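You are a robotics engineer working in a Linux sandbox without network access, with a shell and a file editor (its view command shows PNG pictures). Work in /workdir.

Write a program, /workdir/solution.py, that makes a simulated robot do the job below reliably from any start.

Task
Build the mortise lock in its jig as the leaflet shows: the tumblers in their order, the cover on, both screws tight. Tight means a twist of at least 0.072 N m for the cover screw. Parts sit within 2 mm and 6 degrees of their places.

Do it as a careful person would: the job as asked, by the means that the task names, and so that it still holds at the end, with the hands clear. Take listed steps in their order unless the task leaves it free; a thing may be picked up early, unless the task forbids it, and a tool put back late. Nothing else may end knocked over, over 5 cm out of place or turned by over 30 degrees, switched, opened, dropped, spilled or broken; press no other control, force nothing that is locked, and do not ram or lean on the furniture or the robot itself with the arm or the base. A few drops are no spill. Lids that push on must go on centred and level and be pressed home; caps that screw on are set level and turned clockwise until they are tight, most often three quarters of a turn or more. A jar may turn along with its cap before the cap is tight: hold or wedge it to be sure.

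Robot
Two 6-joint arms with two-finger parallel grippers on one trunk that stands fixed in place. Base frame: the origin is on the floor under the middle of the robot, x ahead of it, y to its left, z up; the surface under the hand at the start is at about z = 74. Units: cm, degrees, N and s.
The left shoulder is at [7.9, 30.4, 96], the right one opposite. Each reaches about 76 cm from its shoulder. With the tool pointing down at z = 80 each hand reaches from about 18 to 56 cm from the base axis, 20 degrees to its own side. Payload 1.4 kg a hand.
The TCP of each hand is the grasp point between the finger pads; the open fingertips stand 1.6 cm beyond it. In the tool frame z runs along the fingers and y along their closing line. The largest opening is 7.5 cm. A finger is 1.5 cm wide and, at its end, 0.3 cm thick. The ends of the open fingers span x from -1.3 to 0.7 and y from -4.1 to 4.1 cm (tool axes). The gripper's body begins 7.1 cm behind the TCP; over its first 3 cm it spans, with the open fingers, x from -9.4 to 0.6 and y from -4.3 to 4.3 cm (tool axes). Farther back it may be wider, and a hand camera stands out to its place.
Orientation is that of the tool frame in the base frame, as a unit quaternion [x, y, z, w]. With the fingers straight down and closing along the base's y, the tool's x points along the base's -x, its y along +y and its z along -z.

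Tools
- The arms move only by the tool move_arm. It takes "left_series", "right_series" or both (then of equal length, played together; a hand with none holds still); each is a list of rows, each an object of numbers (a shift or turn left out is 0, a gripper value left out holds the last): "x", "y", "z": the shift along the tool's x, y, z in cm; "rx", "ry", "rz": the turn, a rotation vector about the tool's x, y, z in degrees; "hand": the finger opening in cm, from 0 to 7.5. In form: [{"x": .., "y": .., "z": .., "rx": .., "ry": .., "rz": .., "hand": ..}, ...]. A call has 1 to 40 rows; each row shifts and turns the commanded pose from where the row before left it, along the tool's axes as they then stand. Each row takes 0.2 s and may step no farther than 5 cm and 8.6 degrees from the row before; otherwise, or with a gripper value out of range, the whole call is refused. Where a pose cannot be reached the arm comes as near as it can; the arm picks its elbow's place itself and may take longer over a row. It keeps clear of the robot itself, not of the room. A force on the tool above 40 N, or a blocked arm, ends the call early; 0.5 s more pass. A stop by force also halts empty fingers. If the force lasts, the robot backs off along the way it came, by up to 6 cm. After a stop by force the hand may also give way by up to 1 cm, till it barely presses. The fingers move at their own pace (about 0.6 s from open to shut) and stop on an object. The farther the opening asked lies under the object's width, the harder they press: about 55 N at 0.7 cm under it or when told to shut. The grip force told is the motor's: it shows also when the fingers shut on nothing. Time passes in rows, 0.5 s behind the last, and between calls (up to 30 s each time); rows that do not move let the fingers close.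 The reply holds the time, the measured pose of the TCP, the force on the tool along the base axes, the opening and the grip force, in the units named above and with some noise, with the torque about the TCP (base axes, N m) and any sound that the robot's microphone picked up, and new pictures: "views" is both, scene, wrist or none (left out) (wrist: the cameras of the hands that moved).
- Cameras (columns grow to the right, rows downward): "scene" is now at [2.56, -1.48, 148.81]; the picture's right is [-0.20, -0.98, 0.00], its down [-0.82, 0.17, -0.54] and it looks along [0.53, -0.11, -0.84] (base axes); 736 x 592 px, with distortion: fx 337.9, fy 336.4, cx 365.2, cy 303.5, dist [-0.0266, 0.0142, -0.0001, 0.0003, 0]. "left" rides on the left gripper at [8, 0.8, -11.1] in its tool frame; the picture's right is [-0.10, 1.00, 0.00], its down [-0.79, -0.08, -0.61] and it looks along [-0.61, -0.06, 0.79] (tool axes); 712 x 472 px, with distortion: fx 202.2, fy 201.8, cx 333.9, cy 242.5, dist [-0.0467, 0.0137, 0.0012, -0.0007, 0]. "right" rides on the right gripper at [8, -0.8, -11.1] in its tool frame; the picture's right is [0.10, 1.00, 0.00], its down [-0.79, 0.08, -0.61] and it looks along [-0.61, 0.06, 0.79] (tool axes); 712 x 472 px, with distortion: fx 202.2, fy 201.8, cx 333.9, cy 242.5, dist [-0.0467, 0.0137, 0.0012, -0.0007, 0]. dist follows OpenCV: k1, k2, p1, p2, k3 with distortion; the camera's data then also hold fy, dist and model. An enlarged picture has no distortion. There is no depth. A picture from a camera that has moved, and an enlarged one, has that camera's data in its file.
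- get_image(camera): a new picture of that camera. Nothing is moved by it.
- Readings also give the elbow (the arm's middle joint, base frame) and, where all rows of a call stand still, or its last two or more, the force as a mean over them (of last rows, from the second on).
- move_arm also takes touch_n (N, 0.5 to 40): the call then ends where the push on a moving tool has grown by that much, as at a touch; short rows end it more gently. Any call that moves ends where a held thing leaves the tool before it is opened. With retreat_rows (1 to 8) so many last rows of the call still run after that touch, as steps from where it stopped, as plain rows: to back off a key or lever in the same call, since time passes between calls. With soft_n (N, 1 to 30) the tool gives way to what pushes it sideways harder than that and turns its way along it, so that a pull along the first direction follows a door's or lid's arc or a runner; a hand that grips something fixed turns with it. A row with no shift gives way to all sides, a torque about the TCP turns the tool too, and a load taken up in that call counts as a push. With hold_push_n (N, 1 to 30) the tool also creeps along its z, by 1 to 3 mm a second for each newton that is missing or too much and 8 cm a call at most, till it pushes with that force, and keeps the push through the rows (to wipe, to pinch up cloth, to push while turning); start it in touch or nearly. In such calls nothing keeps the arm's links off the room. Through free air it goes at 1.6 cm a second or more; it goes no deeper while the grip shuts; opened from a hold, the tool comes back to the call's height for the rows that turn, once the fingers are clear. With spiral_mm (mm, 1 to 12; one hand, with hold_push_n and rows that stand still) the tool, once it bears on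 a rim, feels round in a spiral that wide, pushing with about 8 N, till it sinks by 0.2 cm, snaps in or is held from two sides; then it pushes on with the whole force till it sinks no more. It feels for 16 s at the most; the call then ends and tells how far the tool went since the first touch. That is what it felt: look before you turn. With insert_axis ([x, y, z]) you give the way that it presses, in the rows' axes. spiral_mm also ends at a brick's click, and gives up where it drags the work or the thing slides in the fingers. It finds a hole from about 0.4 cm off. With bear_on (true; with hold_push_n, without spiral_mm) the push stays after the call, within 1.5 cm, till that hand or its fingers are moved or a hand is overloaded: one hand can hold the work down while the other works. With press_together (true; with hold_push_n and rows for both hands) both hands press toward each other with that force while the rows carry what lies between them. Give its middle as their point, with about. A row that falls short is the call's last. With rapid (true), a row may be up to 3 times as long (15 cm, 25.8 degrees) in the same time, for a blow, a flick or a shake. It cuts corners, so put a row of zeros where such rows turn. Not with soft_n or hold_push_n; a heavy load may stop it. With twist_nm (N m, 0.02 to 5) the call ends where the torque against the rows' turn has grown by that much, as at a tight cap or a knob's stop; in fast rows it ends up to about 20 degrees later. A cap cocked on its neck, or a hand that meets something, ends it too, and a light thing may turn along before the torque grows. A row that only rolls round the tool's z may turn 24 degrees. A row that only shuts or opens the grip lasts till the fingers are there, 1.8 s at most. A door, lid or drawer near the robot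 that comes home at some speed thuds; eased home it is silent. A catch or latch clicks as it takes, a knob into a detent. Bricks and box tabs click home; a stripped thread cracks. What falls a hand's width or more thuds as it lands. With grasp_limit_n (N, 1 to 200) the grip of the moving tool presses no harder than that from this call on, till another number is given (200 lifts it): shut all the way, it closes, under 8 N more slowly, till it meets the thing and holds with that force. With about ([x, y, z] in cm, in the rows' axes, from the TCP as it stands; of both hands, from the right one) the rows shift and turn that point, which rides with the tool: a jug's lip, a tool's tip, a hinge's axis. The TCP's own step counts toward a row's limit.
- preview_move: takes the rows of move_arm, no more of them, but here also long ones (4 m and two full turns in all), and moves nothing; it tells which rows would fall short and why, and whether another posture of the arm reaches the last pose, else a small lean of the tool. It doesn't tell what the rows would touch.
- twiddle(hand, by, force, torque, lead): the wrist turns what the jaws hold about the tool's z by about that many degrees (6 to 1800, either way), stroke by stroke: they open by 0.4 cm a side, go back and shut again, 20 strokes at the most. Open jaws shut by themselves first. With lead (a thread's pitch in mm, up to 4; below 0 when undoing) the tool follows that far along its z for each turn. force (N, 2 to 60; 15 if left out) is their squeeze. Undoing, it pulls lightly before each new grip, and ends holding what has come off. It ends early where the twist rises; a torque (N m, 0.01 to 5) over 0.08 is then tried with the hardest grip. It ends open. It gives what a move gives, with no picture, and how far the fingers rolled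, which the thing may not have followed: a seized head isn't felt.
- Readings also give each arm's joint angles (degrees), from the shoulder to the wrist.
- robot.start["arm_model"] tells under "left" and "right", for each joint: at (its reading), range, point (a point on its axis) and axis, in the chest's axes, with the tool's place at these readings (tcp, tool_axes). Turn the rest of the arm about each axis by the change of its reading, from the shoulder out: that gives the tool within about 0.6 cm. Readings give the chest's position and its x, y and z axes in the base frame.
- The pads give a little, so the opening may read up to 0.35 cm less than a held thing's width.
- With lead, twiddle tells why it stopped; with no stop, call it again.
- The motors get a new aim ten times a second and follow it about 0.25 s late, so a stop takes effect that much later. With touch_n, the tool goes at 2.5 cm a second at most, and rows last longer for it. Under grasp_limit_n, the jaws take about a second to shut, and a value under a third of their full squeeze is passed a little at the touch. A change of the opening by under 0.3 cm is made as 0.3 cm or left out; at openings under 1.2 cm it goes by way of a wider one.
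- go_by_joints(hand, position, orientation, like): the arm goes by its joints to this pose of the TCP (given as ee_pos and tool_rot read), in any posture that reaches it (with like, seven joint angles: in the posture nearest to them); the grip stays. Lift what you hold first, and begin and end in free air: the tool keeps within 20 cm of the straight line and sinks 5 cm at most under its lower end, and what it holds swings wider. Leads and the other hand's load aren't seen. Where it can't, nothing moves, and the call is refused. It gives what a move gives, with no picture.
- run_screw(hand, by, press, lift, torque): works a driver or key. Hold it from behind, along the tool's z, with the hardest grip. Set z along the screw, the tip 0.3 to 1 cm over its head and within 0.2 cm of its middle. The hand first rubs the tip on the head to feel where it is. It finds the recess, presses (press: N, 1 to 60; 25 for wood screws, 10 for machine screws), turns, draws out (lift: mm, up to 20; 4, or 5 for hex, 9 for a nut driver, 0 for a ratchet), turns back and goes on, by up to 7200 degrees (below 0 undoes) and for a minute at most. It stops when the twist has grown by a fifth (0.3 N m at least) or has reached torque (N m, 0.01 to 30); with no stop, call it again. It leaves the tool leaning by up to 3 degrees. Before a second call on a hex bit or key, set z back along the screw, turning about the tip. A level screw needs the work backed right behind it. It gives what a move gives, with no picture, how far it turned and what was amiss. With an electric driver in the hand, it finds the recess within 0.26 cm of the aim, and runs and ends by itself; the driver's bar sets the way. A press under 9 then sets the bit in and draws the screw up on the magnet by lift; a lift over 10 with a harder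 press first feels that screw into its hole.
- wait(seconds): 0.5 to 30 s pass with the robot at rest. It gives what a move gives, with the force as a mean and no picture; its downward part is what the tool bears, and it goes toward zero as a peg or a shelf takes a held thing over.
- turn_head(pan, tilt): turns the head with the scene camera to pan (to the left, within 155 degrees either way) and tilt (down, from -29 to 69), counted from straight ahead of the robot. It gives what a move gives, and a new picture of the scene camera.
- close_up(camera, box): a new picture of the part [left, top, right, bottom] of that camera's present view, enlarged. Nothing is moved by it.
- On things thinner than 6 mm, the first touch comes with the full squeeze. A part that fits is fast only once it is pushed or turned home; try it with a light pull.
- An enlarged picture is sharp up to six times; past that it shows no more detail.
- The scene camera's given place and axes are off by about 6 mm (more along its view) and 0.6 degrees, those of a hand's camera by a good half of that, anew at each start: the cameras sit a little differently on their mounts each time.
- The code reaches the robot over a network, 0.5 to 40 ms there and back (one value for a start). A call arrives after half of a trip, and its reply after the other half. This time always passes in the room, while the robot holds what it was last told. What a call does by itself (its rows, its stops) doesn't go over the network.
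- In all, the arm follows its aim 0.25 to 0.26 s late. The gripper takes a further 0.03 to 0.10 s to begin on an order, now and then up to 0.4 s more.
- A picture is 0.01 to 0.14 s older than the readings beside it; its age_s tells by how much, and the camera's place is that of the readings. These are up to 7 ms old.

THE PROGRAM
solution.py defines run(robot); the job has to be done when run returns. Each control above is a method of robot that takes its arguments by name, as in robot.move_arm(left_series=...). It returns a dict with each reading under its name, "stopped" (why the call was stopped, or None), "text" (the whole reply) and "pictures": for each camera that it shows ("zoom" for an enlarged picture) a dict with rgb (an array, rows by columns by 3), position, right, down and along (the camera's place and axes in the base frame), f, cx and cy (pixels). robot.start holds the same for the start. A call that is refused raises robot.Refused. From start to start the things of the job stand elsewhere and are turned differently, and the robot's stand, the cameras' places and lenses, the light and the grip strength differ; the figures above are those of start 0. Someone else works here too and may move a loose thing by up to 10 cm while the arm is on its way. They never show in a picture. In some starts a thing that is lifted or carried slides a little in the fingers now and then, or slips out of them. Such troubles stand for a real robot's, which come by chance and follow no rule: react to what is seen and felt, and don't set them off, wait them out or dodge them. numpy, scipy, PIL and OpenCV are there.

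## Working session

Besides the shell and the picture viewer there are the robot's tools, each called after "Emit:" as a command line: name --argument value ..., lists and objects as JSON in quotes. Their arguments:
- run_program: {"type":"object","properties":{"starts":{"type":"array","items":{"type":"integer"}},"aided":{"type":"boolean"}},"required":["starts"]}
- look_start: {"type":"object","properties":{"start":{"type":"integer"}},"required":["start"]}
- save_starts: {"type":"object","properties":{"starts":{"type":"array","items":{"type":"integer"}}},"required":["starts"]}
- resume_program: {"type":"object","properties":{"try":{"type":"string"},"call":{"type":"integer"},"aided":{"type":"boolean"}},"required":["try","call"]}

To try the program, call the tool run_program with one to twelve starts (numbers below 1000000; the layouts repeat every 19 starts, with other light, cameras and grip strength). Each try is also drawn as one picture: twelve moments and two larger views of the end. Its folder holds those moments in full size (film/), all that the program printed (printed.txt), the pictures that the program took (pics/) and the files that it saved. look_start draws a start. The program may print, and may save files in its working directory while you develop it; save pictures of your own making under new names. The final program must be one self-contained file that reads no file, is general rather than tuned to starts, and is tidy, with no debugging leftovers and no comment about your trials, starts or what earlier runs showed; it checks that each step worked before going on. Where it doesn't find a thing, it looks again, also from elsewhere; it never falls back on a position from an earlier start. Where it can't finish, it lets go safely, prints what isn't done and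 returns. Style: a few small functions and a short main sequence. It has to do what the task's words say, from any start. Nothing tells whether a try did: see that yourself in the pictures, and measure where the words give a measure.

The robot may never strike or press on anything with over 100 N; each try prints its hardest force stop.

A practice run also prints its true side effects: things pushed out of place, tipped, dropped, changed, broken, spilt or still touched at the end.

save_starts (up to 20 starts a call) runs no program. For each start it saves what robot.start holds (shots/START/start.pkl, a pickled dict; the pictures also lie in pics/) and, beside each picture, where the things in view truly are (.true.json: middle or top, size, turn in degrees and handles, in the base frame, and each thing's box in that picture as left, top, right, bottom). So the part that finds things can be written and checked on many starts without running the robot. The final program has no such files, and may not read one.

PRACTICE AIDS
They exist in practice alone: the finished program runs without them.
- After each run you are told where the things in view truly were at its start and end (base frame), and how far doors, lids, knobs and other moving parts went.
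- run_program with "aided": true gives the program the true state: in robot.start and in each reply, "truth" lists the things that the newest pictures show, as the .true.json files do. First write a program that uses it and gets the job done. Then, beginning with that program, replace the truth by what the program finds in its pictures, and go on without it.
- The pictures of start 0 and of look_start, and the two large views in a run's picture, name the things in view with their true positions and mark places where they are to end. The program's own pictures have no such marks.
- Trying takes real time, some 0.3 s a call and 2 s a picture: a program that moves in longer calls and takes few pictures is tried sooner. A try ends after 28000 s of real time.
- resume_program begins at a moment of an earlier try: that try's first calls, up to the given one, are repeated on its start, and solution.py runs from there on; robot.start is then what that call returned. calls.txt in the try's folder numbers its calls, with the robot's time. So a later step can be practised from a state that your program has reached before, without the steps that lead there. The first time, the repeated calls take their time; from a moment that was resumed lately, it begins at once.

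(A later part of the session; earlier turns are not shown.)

```bash
cd /workdir/dev; cat v_arm.py v_kit.py
```

```text
# ---------------------------------------------------------------- the arms

PLAY = np.array([0.25, 0.9, 0.2, 0.15, 0.2, 0.15])  # how far friction makes each joint trail its command
TAKE_UP = np.array([1, 10, 3, 1, 1, 1])  # how much of that builds up for each degree that it turns
GIVE = np.array([0.4, 1.0, 0.5, 3.5, 4, 4])  # how many degrees each joint yields to 1 N m
RUN_UP = np.array([0.7, -2, -1, 1.3, 1.3, 1.3])
TUCKED = np.array([0, 0, 95, 80, 90, 0])
# What an arm's readings miss: joint offsets, give per N m, the gripper's seat, the shoulder's place.
USUAL_ERRORS = np.r_[np.zeros(6), 0, 0.08, 0.03, 0.45, 0.2, 0, np.zeros(9)]
ERROR_SPREAD = np.r_[np.full(6, 2.0), 0.01, 0.04, 0.05, 0.3, 0.3, 0.01, np.full(3, 0.1), np.full(3, 0.3), 2, 2, 0.2]


class Arm:
    """One arm with its camera. Poses are true ones, as far as the arm's errors are known."""

    def __init__(self, robot, side):
        self.robot, self.side, self.lens = robot, side, robot.start['pictures'][side]
        self.chain = Chain(robot.start['arm_model'][side], np.array(robot.start['chest position']))
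        self.read(robot.start)
        self.command, self.errors, self.fixes = self.q, USUAL_ERRORS, []
        self.eye = inv(self.chain.pose(self.q)) @ camera_pose(self.lens)
        self.parked = TUCKED + np.eye(6)[0] * np.sign(self.chain.points[0, 1]) * 80
        self.limbs = [Shape(np.vstack([box(-4, 4, -4, 4, -4, 4) + p for p in self.chain.points[k:k + 2]])) for k in (1, 2)]
        self.load = []  # the shape in the fingers, with its pose in the tool frame

    def read(self, reply):
        T = shift(*reply[self.side + '_ee_pos'])
        T[:3, :3] = Rotation.from_quat(reply[self.side + '_tool_rot']).as_matrix()
        coarse = self.chain.angles(reply[self.side + '_joint angles'])
        fine = self.chain.solve(T, coarse, 8)
        self.q = fine if np.isfinite(fine).all() else coarse
        self.width, self.reply = reply[self.side + '_gripper_width'], reply

    @property
    def tip(self):
        """The point that is steered with care: the pinch of the fingers, or the bit of a held driver."""
        return next((held @ TIP for shape, held in self.load if shape is DRIVER), PINCH)

    def bend(self, q, errors):
        return errors[:6] + errors[6:12] * self.chain.torques(q)

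    def tool(self, q=None, errors=None):
        q, errors = self.q if q is None else q, self.errors if errors is None else errors
        return shift(*errors[18:]) @ self.chain.pose(q + self.bend(q, errors)) @ as_pose(errors[12:18])

    def joints_for(self, T, near=None, spare=0):
        q = self.chain.solve(shift(*-self.errors[18:]) @ T @ inv(as_pose(self.errors[12:18])), near, spare)
        return q - self.bend(q - self.bend(q, self.errors), self.errors)

    def learn(self, seen):
        """Take in that the tool is now seen at this pose, and explain all such sightings by the arm's errors."""
        self.fixes.append((self.q, inv(seen)))
        q, undo = map(np.array, zip(*self.fixes))

        def misfit(x):
            miss = as_six(undo @ self.tool(q, USUAL_ERRORS + x * ERROR_SPREAD)) / np.repeat([0.08, 0.2], 3)
            return np.r_[(miss / (1 + miss ** 2 / 9) ** 0.25).ravel(), x]
        self.errors = USUAL_ERRORS + least_squares(misfit, (self.errors - USUAL_ERRORS) / ERROR_SPREAD, ftol=1e-4).x * ERROR_SPREAD

    def nudge(self, seen):
        """Take in where the fingertips are seen, for the moves near here."""
        self.errors = self.errors + np.r_[np.zeros(18), ((seen - self.tool()) @ PINCH)[:3, 3]]

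    def hand(self, T=None):
        """The gripper's shapes, placed."""
        T = self.tool() if T is None else T
        return [(FINGERS[0], T @ shift(y=self.width / 2)), (FINGERS[1], T @ shift(y=-self.width / 2)), (PALM, T)]

    def body(self, q=None):
        """All of the arm's shapes and its load, placed."""
        q = self.q if q is None else q
        T, links = self.tool(q), shift(*self.errors[18:]) @ self.chain.links(q + self.bend(q, self.errors))
        return [*self.hand(T), (CAMERA, T), *zip(self.limbs, links[1:]), *[(shape, T @ held) for shape, held in self.load]]

    def balls(self, q, width=None, loaded=True):
        """The gripper, the limbs and the load as balls, for each of a stack of joint angles."""
        T, p = self.tool(q), self.chain.joints(q + self.bend(q, self.errors))[2] + self.errors[18:]
        limbs = [np.insert(np.linspace(p[..., k, :], p[..., k + 1, :], 6, axis=-2)[..., 1:, :], 3, 4.5, -1) for k in (1, 2)]
        load = [carry(T @ held, shape.points) for shape, held in self.load * loaded]
        return np.concatenate([carry(T, gripper_balls(self.width if width is None else width)), *limbs, *load], -2)

    def follow(self, path, hand=None, touching=False, **options):
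        """Lead the joints through path, a row for each entry, commanding them ahead by their play."""
        lead, last, rows = np.clip(self.command - self.q, -PLAY, PLAY), self.q, []
        for q in path:
            lead, last = np.clip(lead + TAKE_UP * (q - last), -PLAY, PLAY), q
            rows += self.rows(self.command, q + lead)
            self.command = q + lead
        if hand is not None:
            rows[0]['hand'] = float(hand)
        for i in range(0, len(rows), 40):
            self.read(self.robot.move_arm(**{self.side + '_series': rows[i:i + 40]}, **options))
            if self.reply['stopped'] or 'meet the other arm' in self.reply['text']:
                self.command = self.q
                raise Setback('the way of the %s arm is blocked' % self.side)
        if not touching:
            self.command = self.q + lead

    def rows(self, a, b):
        step = as_six(inv(self.chain.pose(a)) @ self.chain.pose(b))
        if norm(step[:3]) > 4.8 or norm(step[3:]) > 8.3 or np.abs(b - a).max() > 10:
            return self.rows(a, (a + b) / 2) + self.rows((a + b) / 2, b)
        return [dict(zip(('x', 'y', 'z', 'rx', 'ry', 'rz'), map(float, step)))]

    def glide(self, *stops, pace=3.5, **options):
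        """Go through joint angles in turn, easing out of the start and into the end; pace is in cm a row."""
        stops = np.array([self.q, *stops])
        fine = np.vstack([np.linspace(a, b, 12, endpoint=False) for a, b in zip(stops, stops[1:])] + [stops[-1]])
        T = self.chain.pose(fine)
        steps = as_six(inv(T[:-1]) @ T[1:])
        way = np.r_[0, np.cumsum(np.maximum(np.linalg.norm(steps[:, :3], axis=1), np.linalg.norm(steps[:, 3:], axis=1) / 1.8))]
        t = np.linspace(0, 1, int(1.25 * way[-1] / pace) + 3)[1:]
        t = way[-1] * (t + t * t * (3 - 2 * t)) / 2
        self.follow(np.stack([np.interp(t, way, joint) for joint in fine.T], 1), **options)

    def reach(self, T):
        q = self.joints_for(T, self.q, 4.5)
        if not np.isfinite(q).all():
            raise Setback('the %s arm cannot reach there' % self.side)
        return q

    def move(self, T, pace=1.0, **options):
        """A short, nearly straight move of the tool."""
        self.glide(self.reach(T), pace=pace, **options)

    def levers(self):
        """How the tip moves for a degree of each joint."""
        T, axes, points = self.chain.joints(self.q)
        return np.radians(np.cross(axes, (T @ self.tip)[:3, 3] - points))

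    def settle(self, T, sideways, upright, above=0.0, tries=6):
        """Come to rest with the tip this near to a pose, or above it on the arc along which the shoulder lowers it there.

        The joints stick, so each try begins with a run-up that leaves their friction the same.
        """
        for _ in range(tries):
            miss, arc = ((T - self.tool()) @ self.tip)[:3, 3], self.levers()[1]
            aside = miss[:2] - (above > 0) * arc[:2] * miss[2] / arc[2]
            if norm(aside) < sideways and abs(miss[2] + above) < upright and norm(rotvec(inv(T) @ self.tool())) < 1.2:
                break
            self.follow(self.reach(shift(*arc * above / arc[2]) @ T) + np.outer([1, 1, 0.7, 0.4, 0.15, 0], RUN_UP))

    def press(self, *stages, sink=0.0, hold=0):
        """Sink by the shoulder alone, then aim at each pose in turn while pushing with the force that goes with it."""
        levers = self.levers()
        stops = [self.q - np.eye(6)[1] * sink / levers[1, 2]]
        stops += [self.reach(T) + GIVE * np.degrees(levers @ force) / 100 for T, force in stages]
        ramps = [np.linspace(a, b, 5)[1:] for a, b in zip(stops, stops[1:])]
        self.follow(np.vstack([stops[0], stops[0], *ramps, *stops[-1:] * hold]), touching=True)

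    def grip(self, width, force=200):
        self.read(self.robot.move_arm(**{self.side + '_series': [{'hand': float(width)}]}, grasp_limit_n=force))

    def look(self, point, radius):
        """An enlarged picture of what lies within radius of a point."""
        camera = self.tool() @ self.eye
        return View(close_up(self.robot, self.side, self.lens, apply(inv(camera), point), radius), camera)


class Setback(Exception):
    """A step did not come off."""


def gripper_balls(width):
    return BALLS[:, :4] + np.multiply.outer(width, np.outer(BALLS[:, 4], [0, 1, 0, 0]))


def close_up(robot, name, lens, point, radius):
    """A camera's picture of the surroundings of a point given in its own frame."""
    flat, size = point[:2] / max(point[2], 1), np.array(lens['rgb'].shape[1::-1])
    flat = flat * np.polyval([lens['dist'][1], lens['dist'][0], 1], min(flat @ flat, 3))
    half = size / 2 / np.clip(size[1] / 2 * point[2] / radius / lens['f'], 1.1, 6)
    middle = np.clip(flat * lens['f'] + [lens['cx'], lens['cy']], half, size - half)
    return robot.close_up(camera=name, box=[int(v) for v in np.r_[middle - half, middle + half]])['pictures']['zoom']


# ---------------------------------------------------------------- the parts

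ALONG, ACROSS, ANY = (0, 180), (90, 270), range(0, 360, 15)  # headings of the hand on a part
SPARE = 3  # grasps of this rank only serve to move a part about on the bench


class Part:
    """A part of the lock.

    seat is its pose in the lock, and entry how far above that it first meets what guides it in.
    """

    def __init__(self, name, shape, seat, entry, grips, attitude=np.eye(4), raised=0.0, same=(np.eye(4),), opening=1.0, drop=0.22):
        self.name, self.shape, self.seat, self.entry, self.grips = name, shape, seat, entry, grips
        self.attitude, self.raised, self.same, self.opening, self.drop = attitude, raised, same, opening, drop
        self.level, self.squeeze = TABLE + 0.25 + 1.3 * (raised > 0), 200 if shape.radius > 8 else 30
        self.blur = 0.5 if shape is SPRING else 0.17 + 0.012 * shape.radius  # how far off its seat it may seem to be
        self.looks, self.pose, self.done, self.tight = SCREW_GLINT if shape is SCREW else shape, None, False, False

    @cached_property
    def grasps(self):
        """Tool poses on the part at which the fingers keep clear of the rest of it, their widths, and their ranks."""
        G, widths, ranks = map(np.array, zip(*self.grips))
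        free = clearance([(self.shape, np.eye(4))], carry(G, gripper_balls(widths + 0.4)), 0.3) > 0.1
        return G[free], widths[free], ranks[free]

    @property
    def middle(self):
        return apply(self.pose, self.shape.middle)


def grips(*places, first=0):
    """Grasps at places (x, y, height of the fingertips, headings of the hand, width) on a part, ranked in this order."""
    return [(tool_pose((x, y, tip + 0.3 * np.cos(tilt) + 0.56 * abs(np.sin(tilt))), heading, np.degrees(tilt)) @ inv(PINCH), width, rank)
            for rank, (x, y, tip, headings, width) in enumerate(places, first)
            for heading, tilt in product(headings, np.radians(range(-60, 61, 6)))]


def hub_grips(width, *tips):
    return grips(*[(0, 0, tip, ANY, width) for tip in tips])


def screw_grips():
    """Grasps on a screw's head with its tip towards the hand's camera, and spare ones for a screw that lies."""
    return [(tool_pose((0, 0, 1.56), 0, tilt) @ shift(0.25, 0, -0.03) @ inv(PINCH), 0.92, 0) for tilt in range(42, 63, 2)] + [
        (turn(y=-80) @ shift(z=-0.03) @ G, width, rank)
        for G, width, rank in grips((1.3, 0, 0, ALONG, 0.92), (0.9, 0, 0, ACROSS, 1.8), first=SPARE)]


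def driver_grips():
    return [(tool_pose((0, 0, -depth), 0, tilt), 4.2, 0) for depth, tilt in product((3.5, 5), range(0, 73, 3))]


def kit():
    """The parts in the leaflet's order."""
    return [
        Part('switch', SWITCH, shift(-1.2, -7.4), 0.4, grips((0, 0, 0.6, ALONG, 1.0), (0, 0, 0.6, ACROSS, 2.0))),
        Part('motor', MOTOR, shift(-2.7, 2.2), 0.4, grips((0.1, 0, 0.55, ALONG, 1.8), (0, 0, 0.55, ACROSS, 2.8))),
        Part('latch', LATCH, shift(-3.1, 5.8), 1.83, grips(*[(x, 0, 0.12, ALONG, 0.69) for x in (1.1, 1.6, 2.1)],
                                                           (-1.2, 0, 0.3, ALONG, 2.4), (4.6, 0, 0.75, ACROSS, 0.39))),
        Part('spring', SPRING, shift(3.17, 5.8), 1.5, grips((0, 0, 0.42, ALONG, 1.2)) + grips((0, 0, 0.42, ACROSS, 2.8), first=SPARE),
             same=(np.eye(4), turn(z=180)), opening=0.4),
        Part('follower', FOLLOWER, shift(1, 1.6, -0.35) @ turn(z=2), 0.6, hub_grips(2.27, 1.0, 1.2)),
        Part('cam', CAM, shift(-2.4, -1), 1.6, hub_grips(1.6, 0.7, 0.85)),
        Part('rocker', ROCKER, shift(3.4, -1.2), 1.6, hub_grips(1.49, 0.7, 0.85)),
        Part('deadbolt', DEADBOLT, shift(-3.04, -4.6), 2.25,
             grips((-0.6, 0, 0.8, ALONG, 3.4), (-0.35, 0, 0.8, ALONG, 3.4), (-1.7, 0, 0.55, ACROSS, 3.4))),
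        *[Part(name + ' tumbler', tumbler(neck, colour), shift(2.2, -4.6, z), 2.25 - z, grips((-3, 0, -0.12, ALONG, 2.2)),
               raised=0.8, drop=min(0.65, 1.38 - z))
          for name, colour, neck, z in (('brass', 'gold', 0.35, 0.3), ('black', 'black', 0, 0.6), ('steel', 'steel', -0.35, 0.9))],
        Part('cover', COVER, shift(z=1.6), 0.65, grips((1, 1.6, 0.4, ANY, 2.68)), raised=0.8),
        *[Part(name + ' screw', SCREW, shift(x, y, 1.05), 0.75, screw_grips(), attitude=turn(y=80), same=turned(), drop=0.45)
          for name, (x, y) in zip(('left', 'right'), SCREW_HOLES)]]
```

```bash
cd /workdir/dev; cat v_scene.py v_cell.py
```

```text
# ---------------------------------------------------------------- finding things

BENCH = 14, 92, -80, 66  # the stretch of x and y that the head searches


def overhead(views, x0, x1, y0, y1, scale=14):
    """Views from one spot, redrawn as one picture that looks straight down on a stretch of the table."""
    eye = views[0].pose[:3, 3]
    size = int((y1 - y0) * scale), int((x1 - x0) * scale)
    rgb, f, centre = np.zeros((*size[::-1], 3), np.uint8), scale * (eye[2] - TABLE), scale * np.array([y1 - eye[1], x1 - eye[0]])
    pose = shift(*eye) @ turn(z=90) @ DOWN
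    for view in views:
        H = lens_matrix(view.f, view.centre) @ (inv(view.pose) @ pose)[:3, :3] @ inv(lens_matrix(f, centre))
        layer = cv2.warpPerspective(cv2.cvtColor(view.rgb, cv2.COLOR_RGB2RGBA), H, size, flags=cv2.INTER_LINEAR | cv2.WARP_INVERSE_MAP)
        inside, layer = layer[..., 3] == 255, layer[..., :3]
        shared = inside & rgb.any(2)
        rgb[inside] = (layer[inside] * (rgb[shared].sum() + 1.0) / (layer[shared].sum() + 1.0)).clip(0, 255)
    return View(dict(rgb=rgb, f=f, cx=centre[0], cy=centre[1]), pose)


def lens_matrix(f, centre):
    return np.array([[f, 0, centre[0]], [0, f, centre[1]], [0, 0, 1]])


def survey(robot):
    """The whole bench as the head sees it, put together from eight enlarged pictures."""
    lens = robot.turn_head(pan=-7, tilt=60)['pictures']['scene']
    size = np.array(lens['rgb'].shape[1::-1])
    tile = (size / 3.85).astype(int)
    top = int(lens['cy'] - 0.38 * lens['f'])
    pictures = [robot.close_up(camera='scene', box=[x, y, x + int(tile[0]), y + int(tile[1])])['pictures']['zoom']
                for y in (top, top + int(tile[1]) - 8) for x in map(int, np.linspace(0, size[0] - tile[0], 4)[[1, 2, 0, 3]])]
    return overhead([View(p) for p in pictures], *BENCH)


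def paint(view, shape, T, origin=(0, 0), size=None):
    """A patch of the view in which each piece of a placed shape bears its number from 1, its holes 255."""
    labels = np.zeros(tuple(view.size if size is None else size)[::-1], np.uint8)
    for k, clouds in enumerate(shape.clouds):
        for hole, cloud in enumerate(clouds):
            outline = cv2.convexHull(np.round((view.pixels(apply(T, cloud)) - origin) * 8).clip(-1e6, 1e6).astype(np.int32))
            cv2.fillConvexPoly(labels, outline, 255 if hole else k + 1, shift=3)
    return labels


def stencil(view, shape, T, shrink):
    """Where each of a placed shape's colours should show, and the ground around it, as weights over a patch."""
    pixels, rim = view.pixels(apply(T, shape.corners)), int(0.3 * view.scale(T[:3, 3])) + 1
    origin = (pixels.min(0).clip(-view.size) - rim) // shrink * shrink
    size = ((pixels.max(0).clip(0, 2 * view.size) + rim - origin) // shrink + 1).clip(1).astype(int)
    labels = paint(view, shape, T, origin, size * shrink)
    areas = {name: np.isin(labels, [k + 1 for k, c in enumerate(shape.colours) if c == name]) for name in set(shape.colours)}
    total = sum(np.sqrt(area.sum()) for area in areas.values())
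    weights = {name: area / (np.sqrt(area.sum()) * total + 1e-6) for name, area in areas.items()}
    ring = (cv2.dilate(labels, np.ones((2 * rim + 1,) * 2)) > 0) & (labels == 0)
    weights['ground'] = 0.7 * ring / (ring.sum() + 1)
    return origin // shrink, {name: shrunk(w, shrink) * shrink ** 2 for name, w in weights.items()}


def shrunk(image, shrink):
    return cv2.resize(image.astype(np.float32), None, fx=1 / shrink, fy=1 / shrink, interpolation=cv2.INTER_AREA)


def colour_match(view, masks, shape, T, reach=0.0, shrink=1):
    """The best level shift, within reach cm, of a placed shape over the (shrunk) masks of a view, and its score."""
    origin, weights = stencil(view, shape, T, shrink)
    r, total = int(reach * view.scale(T[:3, 3]) / shrink), -0.7
    for name, w in weights.items():
        patch = cv2.warpAffine(masks[name], np.c_[np.eye(2), r - origin], np.add(w.shape[::-1], 2 * r), flags=cv2.INTER_NEAREST)
        total = total + cv2.matchTemplate(patch, w, cv2.TM_CCORR)
    _, score, _, at = cv2.minMaxLoc(total)
    middle = apply(T, shape.middle)
    return score, shift(*view.on_level(view.pixels(middle) + (np.array(at) - r) * shrink, middle[2]) - middle) @ T


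def turned(attitude=np.eye(4), most=180):
    return [turn(z=yaw) @ attitude for yaw in range(-most, most, 12)]


def lying(shape, attitude, x, y, level):
    """The pose of a shape that rests on a level in that attitude, with its middle at x, y."""
    points = apply(attitude, np.vstack([shape.corners, shape.middle]))
    return shift(x - points[-1, 0], y - points[-1, 1], level - points[:-1, 2].min()) @ attitude


def scan(top, masks, shape, attitudes, level, count=6):
    """The likeliest poses of a shape in an overhead view, by its colours alone."""
    shrink = int(np.clip(shape.radius / 1.2, 2, 7))
    masks = {name: shrunk(masks[name], shrink) for name in {*shape.colours, 'ground'}}
    clues = cv2.blur(masks[shape.colours[0]], (4, 4)) > 0.6
    spots = top.on_level(np.argwhere(clues)[:, ::-1] * shrink, level + shape.middle[2])[:, :2]
    cell = (top.pose[2, 3] - TABLE) / 3
    cells, found = np.round(spots / cell), []
    for key in np.unique(cells, axis=0):
        low, high = (f(spots[(cells == key).all(1)], 0) for f in (np.min, np.max))
        reach = (high - low).max() / 2 + shape.radius * 0.7
        found += [colour_match(top, masks, shape, lying(shape, attitude, *(low + high) / 2, level), reach, shrink)
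                  for attitude in attitudes]
    best = []
    for _, T in sorted(found, key=lambda f: -f[0]):
        if len(best) < count and not any(alike(shape, T, U, 1.5, 30) for U in best):
            best.append(T)
    return [max((colour_match(top, masks, shape, around(shape, T, turn(z=a)), 0.2 + shape.radius / 5, shrink) for a in range(-6, 7, 3)),
                key=lambda f: f[0]) for T in best]


def around(shape, T, rotation):
    """A placed shape's pose after a turn about its middle."""
    middle = apply(T, shape.middle)
    return shift(*middle) @ rotation @ shift(*-middle) @ T


def alike(shape, T, U, distance, angle):
    return norm(apply(T, shape.middle) - apply(U, shape.middle)) < distance and norm(rotvec(inv(T) @ U)) < angle


def on_table(top):
    """The colour masks of an overhead view, without what lies beyond the mat."""
    mat = cv2.morphologyEx(top.colours['mat'].astype(np.uint8), cv2.MORPH_OPEN, np.ones((9, 9)))
    outline = cv2.convexHull(max(cv2.findContours(mat, cv2.RETR_EXTERNAL, cv2.CHAIN_APPROX_SIMPLE)[0], key=cv2.contourArea))
    inside = cv2.erode(cv2.fillConvexPoly(np.zeros_like(mat), outline, 1), np.ones((9, 9))) > 0
    return {name: mask & inside for name, mask in top.colours.items()}


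def without(top, masks, shape, T, rim=2):
    """The masks less what a placed shape accounts for."""
    covered = cv2.dilate(paint(top, shape, T), np.ones((2 * rim + 1,) * 2)) > 0
    return {name: mask | covered if name == 'ground' else mask & ~covered for name, mask in masks.items()}


def detect(top, masks, shape, attitudes, level, slack):
    """Poses of a shape in an overhead view, best first, each with a score up to 2 from its colours and edges."""
    found = []
    for score, T in scan(top, masks, shape, attitudes, level):
        if score > 0.1:
            M, quality = fit([top], [(shape, T)], shift(*apply(T, shape.middle)), slack, 2 + shape.radius / 2)
            found.append((score + quality, M @ T, score, quality))
    return sorted(found, key=lambda f: -f[0])


def white_rests(top, masks):
    """The white rails, rings and blocks that parts are stored on, as placed shapes."""
    white = cv2.morphologyEx(masks['white'].astype(np.uint8), cv2.MORPH_OPEN, np.ones((3, 3)))
    outlines = [cv2.boxPoints(cv2.minAreaRect(c)) for c in cv2.findContours(white, cv2.RETR_EXTERNAL, cv2.CHAIN_APPROX_SIMPLE)[0]
                if cv2.contourArea(c) > 150]
    return [(Shape(plate(top.on_level(o, BOARD + 0.7)[:, :2], BOARD, BOARD + 1.1)), np.eye(4)) for o in outlines]


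# ---------------------------------------------------------------- the bench and getting about on it

FLAT = 1, 1, 0.3, 3, 3, 10  # how loosely a thing that lies on the bench is fitted


class Cell:
    """The two arms and what is known of the bench. Places count from where the head saw the lock."""

    def __init__(self, robot):
        self.robot, self.arms, self.parts = robot, (Arm(robot, 'left'), Arm(robot, 'right')), kit()
        self.lock = self.leaflet = self.rack = self.top = None
        self.driver = Part('driver', DRIVER, shift(z=15.6), 6.65, driver_grips(), opening=3.3)
        self.rests = []

    def other(self, arm):
        return self.arms[arm is self.arms[0]]

    def things(self, but=None):
        """The placed shapes of all that stands on the bench."""
        placed = [(LOCK, self.lock), (LEAFLET, self.leaflet), (RACK, self.rack),
                  *[(p.shape, p.pose) for p in [*self.parts, self.driver] if p is not but]]
        return [(shape, T) for shape, T in placed if T is not None]

    def obstacles(self, but=None, ground=TABLE):
        return [(STAND, np.eye(4)), (TABLETOP, shift(z=min(ground, BOARD + 0.3))), *self.rests, *self.things(but)]

    def blockers(self, but=None):
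        """All that may hide a part from a camera."""
        return [(shape, T) for shape, T in self.things(but) + self.arms[0].body() + self.arms[1].body()
                if but is None or T is not but.pose]


def room(cell, arm, q, others):
    """How clear of the bench's things, and with a wider berth of the other arm's shapes, the arm is at each q."""
    balls = arm.balls(q)
    return np.minimum(clearance(cell.obstacles(), balls, 4.0), clearance(others, balls, 8.0) - 4.0)


def exits(arm, q):
    """Ways out of a posture towards the tucked one, each with its cost and two stops."""
    inward, T = np.array([0, 1, 1, 1, 1, 0]), arm.tool(q)
    backed = arm.joints_for(np.array([shift(z=6) @ T, T @ shift(z=-9)]), q, 4.5)
    return [(cost + share, p, p + share * inward * (TUCKED - p))
            for cost, p, shares in [(0, q, (0, 0.2, 0.5, 1)), *[(0.8, p, (0.3, 1)) for p in backed if np.isfinite(p).all()]]
            for share in shares]


def route(cell, arm, goal, others):
    """Stops that lead the arm to the goal, drawn in no more than the things in the way call for; or None."""
    for (_, *out), (_, *back) in sorted(product(exits(arm, arm.q), exits(arm, goal)), key=lambda ways: ways[0][0] + ways[1][0]):
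        stops = np.array([arm.q, *out, *back[::-1], goal])
        path = np.vstack([np.linspace(p, q, int(np.abs(q - p).max() / 3) + 2) for p, q in zip(stops, stops[1:])])
        balls, tips = arm.balls(path), arm.tool(path)[:, :3, 3]
        gaps, apart = clearance(cell.obstacles(), balls, 3.0), clearance(others, balls, 5.5)
        needed = np.min([gaps[k] - 0.3 + 0.1 * np.linalg.norm(tips - tips[k], axis=1) for k in (0, -1)], 0)
        if (gaps >= np.minimum(needed, 2.5)).all() and apart.min() > min(apart[0], apart[-1]) - 1:
            return stops[1:]


def travel(cell, arm, goal, hand=None):
    """Take the arm to these joint angles; the other arm makes way if it has to."""
    other = cell.other(arm)
    if not np.isfinite(goal).all():
        raise Setback('the %s arm cannot reach there' % arm.side)
    stops = route(cell, arm, goal, other.body()) if room(cell, arm, goal, other.body()) > 0 else None
    if stops is None:
        away = route(cell, other, other.parked, arm.body())
        if away is not None:
            other.glide(*away)
        stops = route(cell, arm, goal, other.body())
    if stops is None:
        raise Setback('the %s arm finds no free way' % arm.side)
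    arm.glide(*stops, hand=hand)
    if np.abs(arm.q - goal).max() > 3:
        arm.glide(goal)


def park(cell):
    for arm in cell.arms:
        if np.abs(arm.q - arm.parked).max() > 5:
            travel(cell, arm, arm.parked)


def viewpoints(cell, arm, point, distances, margin, others):
    """Joint angles at which the arm is clear of everything and its camera has the point in view beyond the fingers."""
    spots = np.array([apply(arm.eye, d * np.array([u, v, 1]) / norm([u, v, 1]))
                      for u, v, d in product((-0.6, 0, 0.6), (-0.7, -0.35), distances)])
    T = np.array([tool_pose(point, yaw, tilt) for yaw, tilt in product(range(-150, 151, 20), range(-15, 61, 15))])
    q = arm.joints_for((T[:, None] @ np.array([shift(*-spot) for spot in spots])).reshape(-1, 4, 4))
    q = np.vstack([arm.q, q[np.isfinite(q).all(1)]])
    seen = apply(inv(arm.tool() @ arm.eye), point)
    good = np.r_[abs(seen[0]) < 0.8 * seen[2] and -0.85 < seen[1] / seen[2] < -0.25, np.ones(len(q) - 1, bool)]
    return q[good & (room(cell, arm, q, others) > margin)]


def take_stock(cell):
    """Survey the bench with the head, and note where the fixtures and the loose parts are."""
    park(cell)
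    top = cell.top = survey(cell.robot)
    masks = on_table(top)

    def best(shape, attitudes, level, least, slack=FLAT):
        found = detect(top, masks, shape, attitudes, level, slack)
        return found[0][1] if found and found[0][0] > least else None
    for name, shape in ('lock', LOCK), ('leaflet', LEAFLET_FOOT), ('rack', RACK_BLOCK):
        if getattr(cell, name) is None:
            setattr(cell, name, best(shape, turned(most=60), TABLE, 0.8, (1, 1, 0.01, 0.05, 0.05, 10)))
        if getattr(cell, name) is None:
            raise Setback('the %s is not to be seen' % name)
    if cell.driver.pose is None:
        cell.driver.pose = cell.rack @ cell.driver.seat
    loose = [p for p in cell.parts if not p.done]
    for part in loose:
        part.pose = None
    for shape, T in cell.things():
        masks = without(top, masks, shape, T, 8)
    masks = without(top, masks, OUT_OF_REACH, shift(z=TABLE))
    for part in sorted(loose, key=lambda p: -p.shape.radius):
        if part.shape is SCREW and not cell.rests:
            cell.rests = white_rests(top, masks)
        for shape, T in cell.rests * (part.shape is SCREW):
            masks = without(top, masks, shape, T, 4)
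        part.pose = best(part.looks, turned(part.attitude), part.level, 1.05)
        if part.pose is not None:
            masks = without(top, masks, part.shape, part.pose)


def view_of_lock(cell, arm, point, radius, reach=0.0):
    """A picture near the lock whose camera pose is set right by the lock in it, and how well the lock was found."""
    view, lock = arm.look(point, radius), [(LOCK, cell.lock), *[(COVER, p.pose) for p in cell.parts if p.shape is COVER and p.done]]
    blockers = [(shape, T) for shape, T in cell.blockers() if shape not in dict(lock)]
    scope = dict(rolls=range(-6, 7, 2), zooms=np.arange(0.88, 1.13, 0.04)) if reach else {}
    M, quality = locate([view], lock, shift(*point), np.repeat([0.2 + reach / 2, 0.3 + reach], 3), blockers, reach + 0.6,
                        spread=4 + 2 * reach, **scope)
    view.pose = inv(M) @ view.pose
    return view, quality


def find_fingers(arm):
    """Correct the camera's place on the hand by how it sees the open fingers."""
    T = arm.tool()
    view = arm.look(T[:3, 3], 4.5)
    fits = [locate([view], arm.hand()[:2], T, np.full(6, 0.5), (), 1.0, spread=6, zooms=(zoom,)) for zoom in np.arange(0.91, 1.1, 0.03)]
    M, quality = max(fits, key=lambda f: f[1])
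    if quality < 0.25:
        raise Setback('the %s camera does not see its fingers' % arm.side)
    arm.eye = inv(M @ T) @ view.pose


def calibrate(cell, arm):
    """Learn the arm's errors from looks at the lock in postures as unlike as can be."""
    middle, other = cell.lock[:3, 3], cell.other(arm)
    q = viewpoints(cell, arm, middle, (23, 28), 3.9, other.body(other.parked))
    q = q[(arm.tool(q) @ arm.eye)[:, 2, 3] > middle[2] + 17]
    apart = -np.abs(q - np.median(q, 0)).sum(1)
    for k in range(9):
        goal = q[np.argmax(apart)]
        apart = np.minimum(apart if k else np.inf, np.linalg.norm((q - goal) * [3, 2, 2, 2, 1.5, 0.7], axis=1))
        travel(cell, arm, goal, hand=6)
        if k == 0:
            find_fingers(arm)
        view, quality = view_of_lock(cell, arm, middle, 12, 2 if arm.fixes else 6)
        if quality > 0.6:
            arm.learn(view.pose @ inv(arm.eye))
        if len(arm.fixes) == 7:
            return
    if len(arm.fixes) < 4:
        raise Setback('the %s camera does not find the lock' % arm.side)
```

```bash
cd /workdir/dev; cat v_hand.py
```

```text
# ---------------------------------------------------------------- picking up

HOVER = 3.5  # how high above a grasp the hand arrives and leaves
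LEANS = [np.eye(4)] + [turn(z=a) @ turn(x=lean) @ turn(z=-a) for lean in (10, 20) for a in range(0, 360, 45)]


def ease(cell, arm, part, poses, G, widths):
    """How roomy and easy grasps on a part at these poses are for the arm; -inf where they won't do."""
    ground = carry(poses, part.shape.points)[..., 2].min() - part.raised
    layout = (poses @ G).shape[:-2]
    tools, widths = (poses @ G).reshape(-1, 4, 4), np.broadcast_to(widths, layout).ravel()
    q, merit = arm.joints_for(tools), np.full(len(tools), -np.inf)
    i = np.flatnonzero(np.isfinite(q).all(1))
    if len(i):
        high = arm.joints_for(shift(z=max(HOVER, part.entry + 1.2)) @ tools[i], q[i])
        balls, obstacles = arm.balls(q[i], widths[i], False), cell.obstacles(part, ground)
        thin = balls[0, :, 3] == 0
        fingers, rest = clearance(obstacles, balls[:, thin], 0.35), clearance(obstacles, balls[:, ~thin], 2.5)
        strain = sum((1 - np.minimum(p - arm.chain.low, arm.chain.high - p) / 12).clip(0).sum(1) for p in (q[i], high))
        strain += (75 - q[i, 2]).clip(0) / 12  # a stretched arm lands less surely
        merit[i] = np.where((fingers > -0.06) & (rest > 0) & np.isfinite(strain), 5 * fingers + 0.8 * rest - strain - 2 * tools[i, 2, 2], -np.inf)
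    return merit.reshape(layout)


def ease_of_taking(cell, arm, part):
    """ease for each grasp of a part where it lies; the grasp that the hand already hovers over gets a bonus."""
    G, widths, ranks = part.grasps
    away = as_six(inv(shift(z=-HOVER) @ arm.tool()) @ part.pose @ G) / np.repeat([4, 14], 3)
    return ease(cell, arm, part, part.pose, G, widths + part.opening) - 0.5 * ranks + 0.6 * (np.abs(away).max(1) < 1)


def ease_of_seating(cell, arm, part, seats):
    """ease for each grasp of a part at the seat that suits it best."""
    G, widths, ranks = part.grasps
    return np.where(ranks < SPARE, ease(cell, arm, part, seats[:, None], G, widths + 0.4).max(0), -np.inf)


def choose_grasp(cell, part, goals, least=-np.inf, spare=False):
    """The best arm, grasp, width and goal for taking a part from where it lies to a goal of at least that ease; or None."""
    G, widths, ranks = part.grasps
    best, plan = -np.inf, None
    for arm in cell.arms:
        here = np.where(spare | (ranks < SPARE), ease_of_taking(cell, arm, part), -np.inf)
        i = np.argsort(-here)[:min(np.isfinite(here).sum(), 4000 // len(goals))]
        there = ease(cell, arm, part, goals[:, None], G[i], widths[i] + 0.4) if len(i) else here[:1]
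        merit = np.where(there > least, there + here[i], -np.inf) if len(i) else there
        if merit.max() > best:
            goal, k = np.unravel_index(merit.argmax(), merit.shape)
            best, plan = merit.max(), (arm, G[i[k]], widths[i[k]], goals[goal])
    return plan


def free_places(cell, part):
    """Poses in which a part would lie on the bare mat."""
    low, high = part.shape.corners.min(0), part.shape.corners.max(0)
    footprint = np.array([(*p, 0) for p in product(*np.linspace(low, high, 7).T[:2], (low[2], high[2]))])
    bare = cv2.distanceTransform(cv2.medianBlur(cell.top.colours['mat'].astype(np.uint8), 3), cv2.DIST_L2, 3)
    poses = np.array([shift(x, y) @ T for T in [lying(part.shape, turn(z=yaw) @ part.attitude, 0, 0, TABLE) for yaw in range(0, 360, 20)]
                      for x, y in product(range(24, 60, 3), range(-66, 56, 3))])
    spots = carry(poses, footprint)
    pixels = cell.top.pixels(spots[..., :3]).clip(0, cell.top.size - 1).astype(int)
    even = bare[pixels[..., 1], pixels[..., 0]].min(1) > 2.2 * cell.top.scale(cell.lock[:3, 3])
    return poses[even][clearance(cell.things(but=part), spots[even], 4.0) > 3]


def choose_relay(cell, part, seats, least):
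    """Like choose_grasp, with a goal on the bench from which the part can be taken to a seat."""
    G, widths, ranks = part.grasps
    chance = np.random.default_rng(0)
    places = chance.permutation(free_places(cell, part))[:400]
    onward = np.full(len(places), -np.inf)
    for arm in cell.arms:
        there = ease_of_seating(cell, arm, part, seats)
        usable, there = np.flatnonzero(there > least + 0.2), 2 * there - ranks
        if len(usable) and len(places):
            i = chance.choice(usable, (len(places), 10))
            onward = np.maximum(onward, (there[i] + ease(cell, arm, part, places[:, None], G[i], widths[i] + part.opening)).max(1))
    order = np.argsort(-onward)[:np.isfinite(onward).sum()]
    return next(filter(None, (choose_grasp(cell, part, places[order[k:k + 15]], spare=True) for k in range(0, len(order), 15))), None)


def choose_move(cell, part, seats):
    """The next move that brings a part towards a seat. A detour over the bench is worth it for an easier hold there."""
    best = max(ease_of_seating(cell, arm, part, seats).max() for arm in cell.arms)
    for least in best - 1.7, best - 3.2, -np.inf:
        plan = choose_grasp(cell, part, seats, least) or choose_relay(cell, part, seats, least)
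        if plan:
            return plan
    raise Setback('the %s cannot be reached' % part.name)


def refine(views, shape, T, frame, slack, blockers, reach=0.3, turns=(np.eye(4),)):
    """A shape's pose near T, or near a turn of it, that fits the views best; and how well it does."""
    M, quality = locate(views, [(shape, T)], frame, slack, blockers, reach, turns, 6)
    return M @ T, quality


def spot(cell, arm, part, reach):
    """Look for a loose part within reach of where it was last seen. Notes its pose, and tells whether it is there."""
    (x, y, _), radius = part.middle, part.shape.radius + reach
    view = arm.look(part.middle, radius)
    top = overhead([view], x - radius - 2, x + radius + 2, y - radius - 2, y + radius + 2, np.clip(150 / radius, 14, 35))
    masks = {name: mask & top.rgb.any(2) for name, mask in top.colours.items()}
    for shape, T in arm.hand()[:2] + cell.things(but=part):
        masks = without(top, masks, shape, T)
    found = detect(top, masks, part.looks, turned(part.attitude), part.level, FLAT)
    if not found or found[0][0] < 0.95:
        return False
    T = found[0][1]
    slack, turns = ((1, 1, 0.02, 1, 1, 10), LEANS[:1]) if part.shape is SCREW else ((1, 1, 0.3, 6, 6, 10), LEANS)
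    T, quality = refine([view], part.looks, T, shift(*apply(T, part.shape.middle)), slack, arm.hand(), turns=turns)
    if quality > 0.5:
        part.pose = T
    return quality > 0.5


def approach(cell, part, seats):
    """Bring a hand over a loose part, looking until the grasp on it is settled. Returns the plan."""
    seen = False
    for _ in range(5):
        arm, G, width, _ = plan = choose_move(cell, part, seats)
        hover = shift(z=HOVER) @ part.pose @ G
        if seen and alike(PALM, hover, arm.tool(), 4, 20):
            return plan
        travel(cell, arm, arm.joints_for(hover), hand=min(width + 4, 7.5))
        seen = spot(cell, arm, part, 2.5)
        if not seen and not spot(cell, arm, part, 11):
            part.pose = None
            break
    raise Setback('the %s is not where it was' % part.name)


def feel_for_screw(arm, part, G):
    """Touch the ground beside a screw, and put the screw on that level along the line on which it was seen."""
    head = apply(part.pose, [0, 0, 1.56])
    sight = head - (arm.tool() @ arm.eye)[:3, 3]
    arm.move(shift(z=1.0) @ part.pose @ G)
    arm.press(sink=1.9)
    ground = min(apply(T, shape.corners)[:, 2].min() for shape, T in arm.hand()[:2]) - 0.05
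    say('  ground',ground,head[2]) # DEBUG
    part.pose = shift(*sight * (ground + 0.42 - head[2]) / sight[2]) @ part.pose
    arm.move(shift(z=1.6) @ part.pose @ G)


def grasp(cell, arm, part, G, width):
    """Close on a part from above and lift it."""
    depth = 0.05
    if part.shape is SCREW:
        feel_for_screw(arm, part, G)
        depth = -0.25
    arm.move(shift(z=1.6) @ part.pose @ G, hand=width + part.opening)
    arm.settle(shift(z=1.4) @ part.pose @ G, 0.1, 0.3)
    for _ in range(3):
        arm.move(shift(z=depth) @ part.pose @ G)
        if depth - 0.14 < (arm.tool() - part.pose @ G)[2, 3] < 0.19:
            break
    say('  at grasp',((arm.tool()-part.pose@G)@PINCH)[:3,3]) # DEBUG
    arm.grip(0, part.squeeze)
    if not max(width - 0.4, 0.15) < arm.width < width + 0.2:
        arm.grip(width + part.opening)
        arm.move(shift(z=HOVER) @ arm.tool())
        raise Setback('the fingers did not close on the %s' % part.name)
    arm.load, part.pose = [(part.shape, inv(G))], None
    arm.move(shift(z=HOVER) @ arm.tool())
    check_load(cell, arm, part, [arm.look(*load_view(arm))], turns=(0, -10, 10))


def load_view(arm):
    """The middle of what an arm holds, and the radius that takes it in."""
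    (shape, held), = arm.load
    return apply(arm.tool() @ held, shape.middle), shape.radius + 0.6


def check_load(cell, arm, part, views, turns=(0,)):
    """Note how the part now sits in the fingers, and return its pose."""
    tool = arm.tool()
    leans = [turn(*tool[:3, 1] * angle) for angle in turns]
    blockers = [(shape, T) for shape, T in cell.blockers() if shape is not part.shape or T is part.pose]
    T, quality = refine(views, part.shape, tool @ arm.load[0][1], tool @ PINCH, (0.15, 0.05, 0.15, 2, 5, 3), blockers, 0.4, leans)
    if quality < 0.4 or arm.width < 0.2:
        raise Setback('the %s is not in the fingers' % part.name)
    arm.load = [(part.shape, inv(tool) @ T)]
    return T


# ---------------------------------------------------------------- putting in

def tool_for(arm, pose, height=0.0):
    """The tool pose that has the arm's load this high over a pose."""
    return shift(z=height) @ pose @ inv(arm.load[0][1])


def post_observer(cell, arm, q, marks, eye=None):
    """Bring the other camera to where it sees these points past the arm at q, from another side than eye or the arm's own."""
    other, point, body = cell.other(arm), marks.mean(0), arm.body(q)
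    options = viewpoints(cell, other, point, (17, 21, 26, 32), 1.0, body + arm.body())
    eyes = (other.tool(options) @ other.eye)[:, :3, 3]
    sights, own = eyes - point, ((arm.tool(q) @ arm.eye)[:3, 3] if eye is None else eye) - point
    seen = np.mean([~np.any([shape.hides(apply(inv(T), eyes), apply(inv(T), mark)) for shape, T in body[:6] + cell.things()], 0)
                    for mark in marks], 0)
    distance = np.linalg.norm(sights, axis=1)
    worth = seen * np.linalg.norm(np.cross(sights, own), axis=1) * (0.3 + (sights[:, 2] / distance).clip(0, 0.65)) / distance ** 1.7
    for goal in options[np.argsort(-worth * np.where((options == other.q).all(1), 1.25, 1))]:
        if (goal == other.q).all():
            return
        stops = route(cell, other, goal, arm.body())
        if stops is not None:
            return other.glide(*stops, hand=7.5)
    raise Setback('the %s camera finds no place to watch from' % other.side)


def watch(cell, arms, point, radius):
    """What these arms' cameras see of a place in the lock."""
    views = []
    for arm in arms:
        view, quality = view_of_lock(cell, arm, point, max(radius, 3.8))
        if quality < 0.45:
            raise Setback('the %s camera has lost the lock' % arm.side)
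        arm.nudge(view.pose @ inv(arm.eye))
        views.append(view)
    return views


def watchers(cell, arm, shape):
    """The arms whose cameras see both the lock and a thing at this arm's hand; the cover hides the lock from its own."""
    return [cell.other(arm)] if shape is COVER else [arm, cell.other(arm)]


def sight_load(cell, arm, part):
    return check_load(cell, arm, part, watch(cell, watchers(cell, arm, part.shape), *load_view(arm)))


def seated(part, T, seat, height, angle):
    """Whether a part at T is over its seat, within this height of it and this angle."""
    miss = apply(T, part.shape.middle) - apply(seat, part.shape.middle)
    return norm(miss[:2]) < part.blur and -0.45 < miss[2] < height and norm(rotvec(T @ inv(seat))) < angle


def try_entry(cell, arm, part, seat, wiggle):
    """One go at lining the held part up and pressing it in, feeling about on the rim with wiggle N. Tells if it is down."""
    arm.settle(tool_for(arm, seat, part.entry), 0.15, 0.2, above=0.35)
    sight_load(cell, arm, part)
    arm.settle(tool_for(arm, seat, part.entry), 0.07, 0.17, above=0.35, tries=8)
    rim = tool_for(arm, seat, max(part.entry - 0.6, 0))
    pushes = [(0, 0), *wiggle * np.array([(1, 1), (-1, -1), (1, -1), (-1, 1), (0, 0)])][:6 if wiggle else 1]
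    arm.press(*[(rim, (x, y, -1)) for x, y in pushes], (tool_for(arm, seat), (0, 0, -3.5)),
              sink=(arm.tool() - tool_for(arm, seat, part.entry - 0.05))[2, 3])
    if seated(part, sight_load(cell, arm, part), seat, part.drop, 10):
        return True
    arm.move(tool_for(arm, seat, part.entry + 1.0))


def let_go(arm, part, opening):
    arm.follow([arm.q])
    arm.grip(arm.width + opening)
    part.pose, arm.load = arm.tool() @ arm.load[0][1], []
    arm.move(shift(z=HOVER) @ arm.tool())


def put_down(cell, arm, part, place):
    travel(cell, arm, arm.joints_for(tool_for(arm, place, HOVER)))
    arm.move(tool_for(arm, place, 0.5))
    arm.press((tool_for(arm, place), (0, 0, -1)), sink=0.7)
    let_go(arm, part, 1.5)


def set_aside(cell, arm, part):
    """Lay the held part on the nearest free place that suits the hand."""
    places = free_places(cell, part)
    places = places[np.argsort(np.linalg.norm((places - arm.tool())[:, :3, 3], axis=1))[:1500]]
    merit = ease(cell, arm, part, places[:, None], inv(arm.load[0][1])[None], np.array([arm.width + 1.5]))[:, 0]
    if not np.isfinite(merit).any():
        raise Setback('there is no place for the %s' % part.name)
    put_down(cell, arm, part, places[np.argmax(merit - np.arange(len(merit)) / 1000)])


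def put_in(cell, arm, part, seat):
    """Line the held part up over its seat under both cameras, lower it in, let go and check that it sits."""
    high, low = (arm.joints_for(tool_for(arm, seat, part.entry + h)) for h in (2.5, 0.3))
    travel(cell, arm, high)
    marks = part.shape.corners[np.linspace(0, len(part.shape.corners) - 1, 12).astype(int)]
    post_observer(cell, arm, low, np.vstack([apply(shift(z=h) @ seat, marks) for h in (0.1, part.entry + 0.3)]))
    sight_load(cell, arm, part)
    if not any(try_entry(cell, arm, part, seat, wiggle) for wiggle in (0, 1, 1, 0, 1.5, 1.5)):
        raise Setback('the %s does not go in' % part.name)
    let_go(arm, part, 0.6)
    check_seated(cell, arm, part, seat)


def check_seated(cell, arm, part, seat):
    views = watch(cell, watchers(cell, arm, part.shape), part.middle, part.shape.radius + 0.6)
    part.pose, quality = refine(views, part.shape, seat, shift(*part.middle), (0.2, 0.2, 0.2, 3, 3, 5), cell.blockers(but=part))
    part.done = quality > 0.4 and seated(part, part.pose, seat, *((0.45, 12) if part.shape is SCREW else (0.2, 5.5)))
    if not part.done:
        raise Setback('the %s does not sit right' % part.name)
    part.pose = seat
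```

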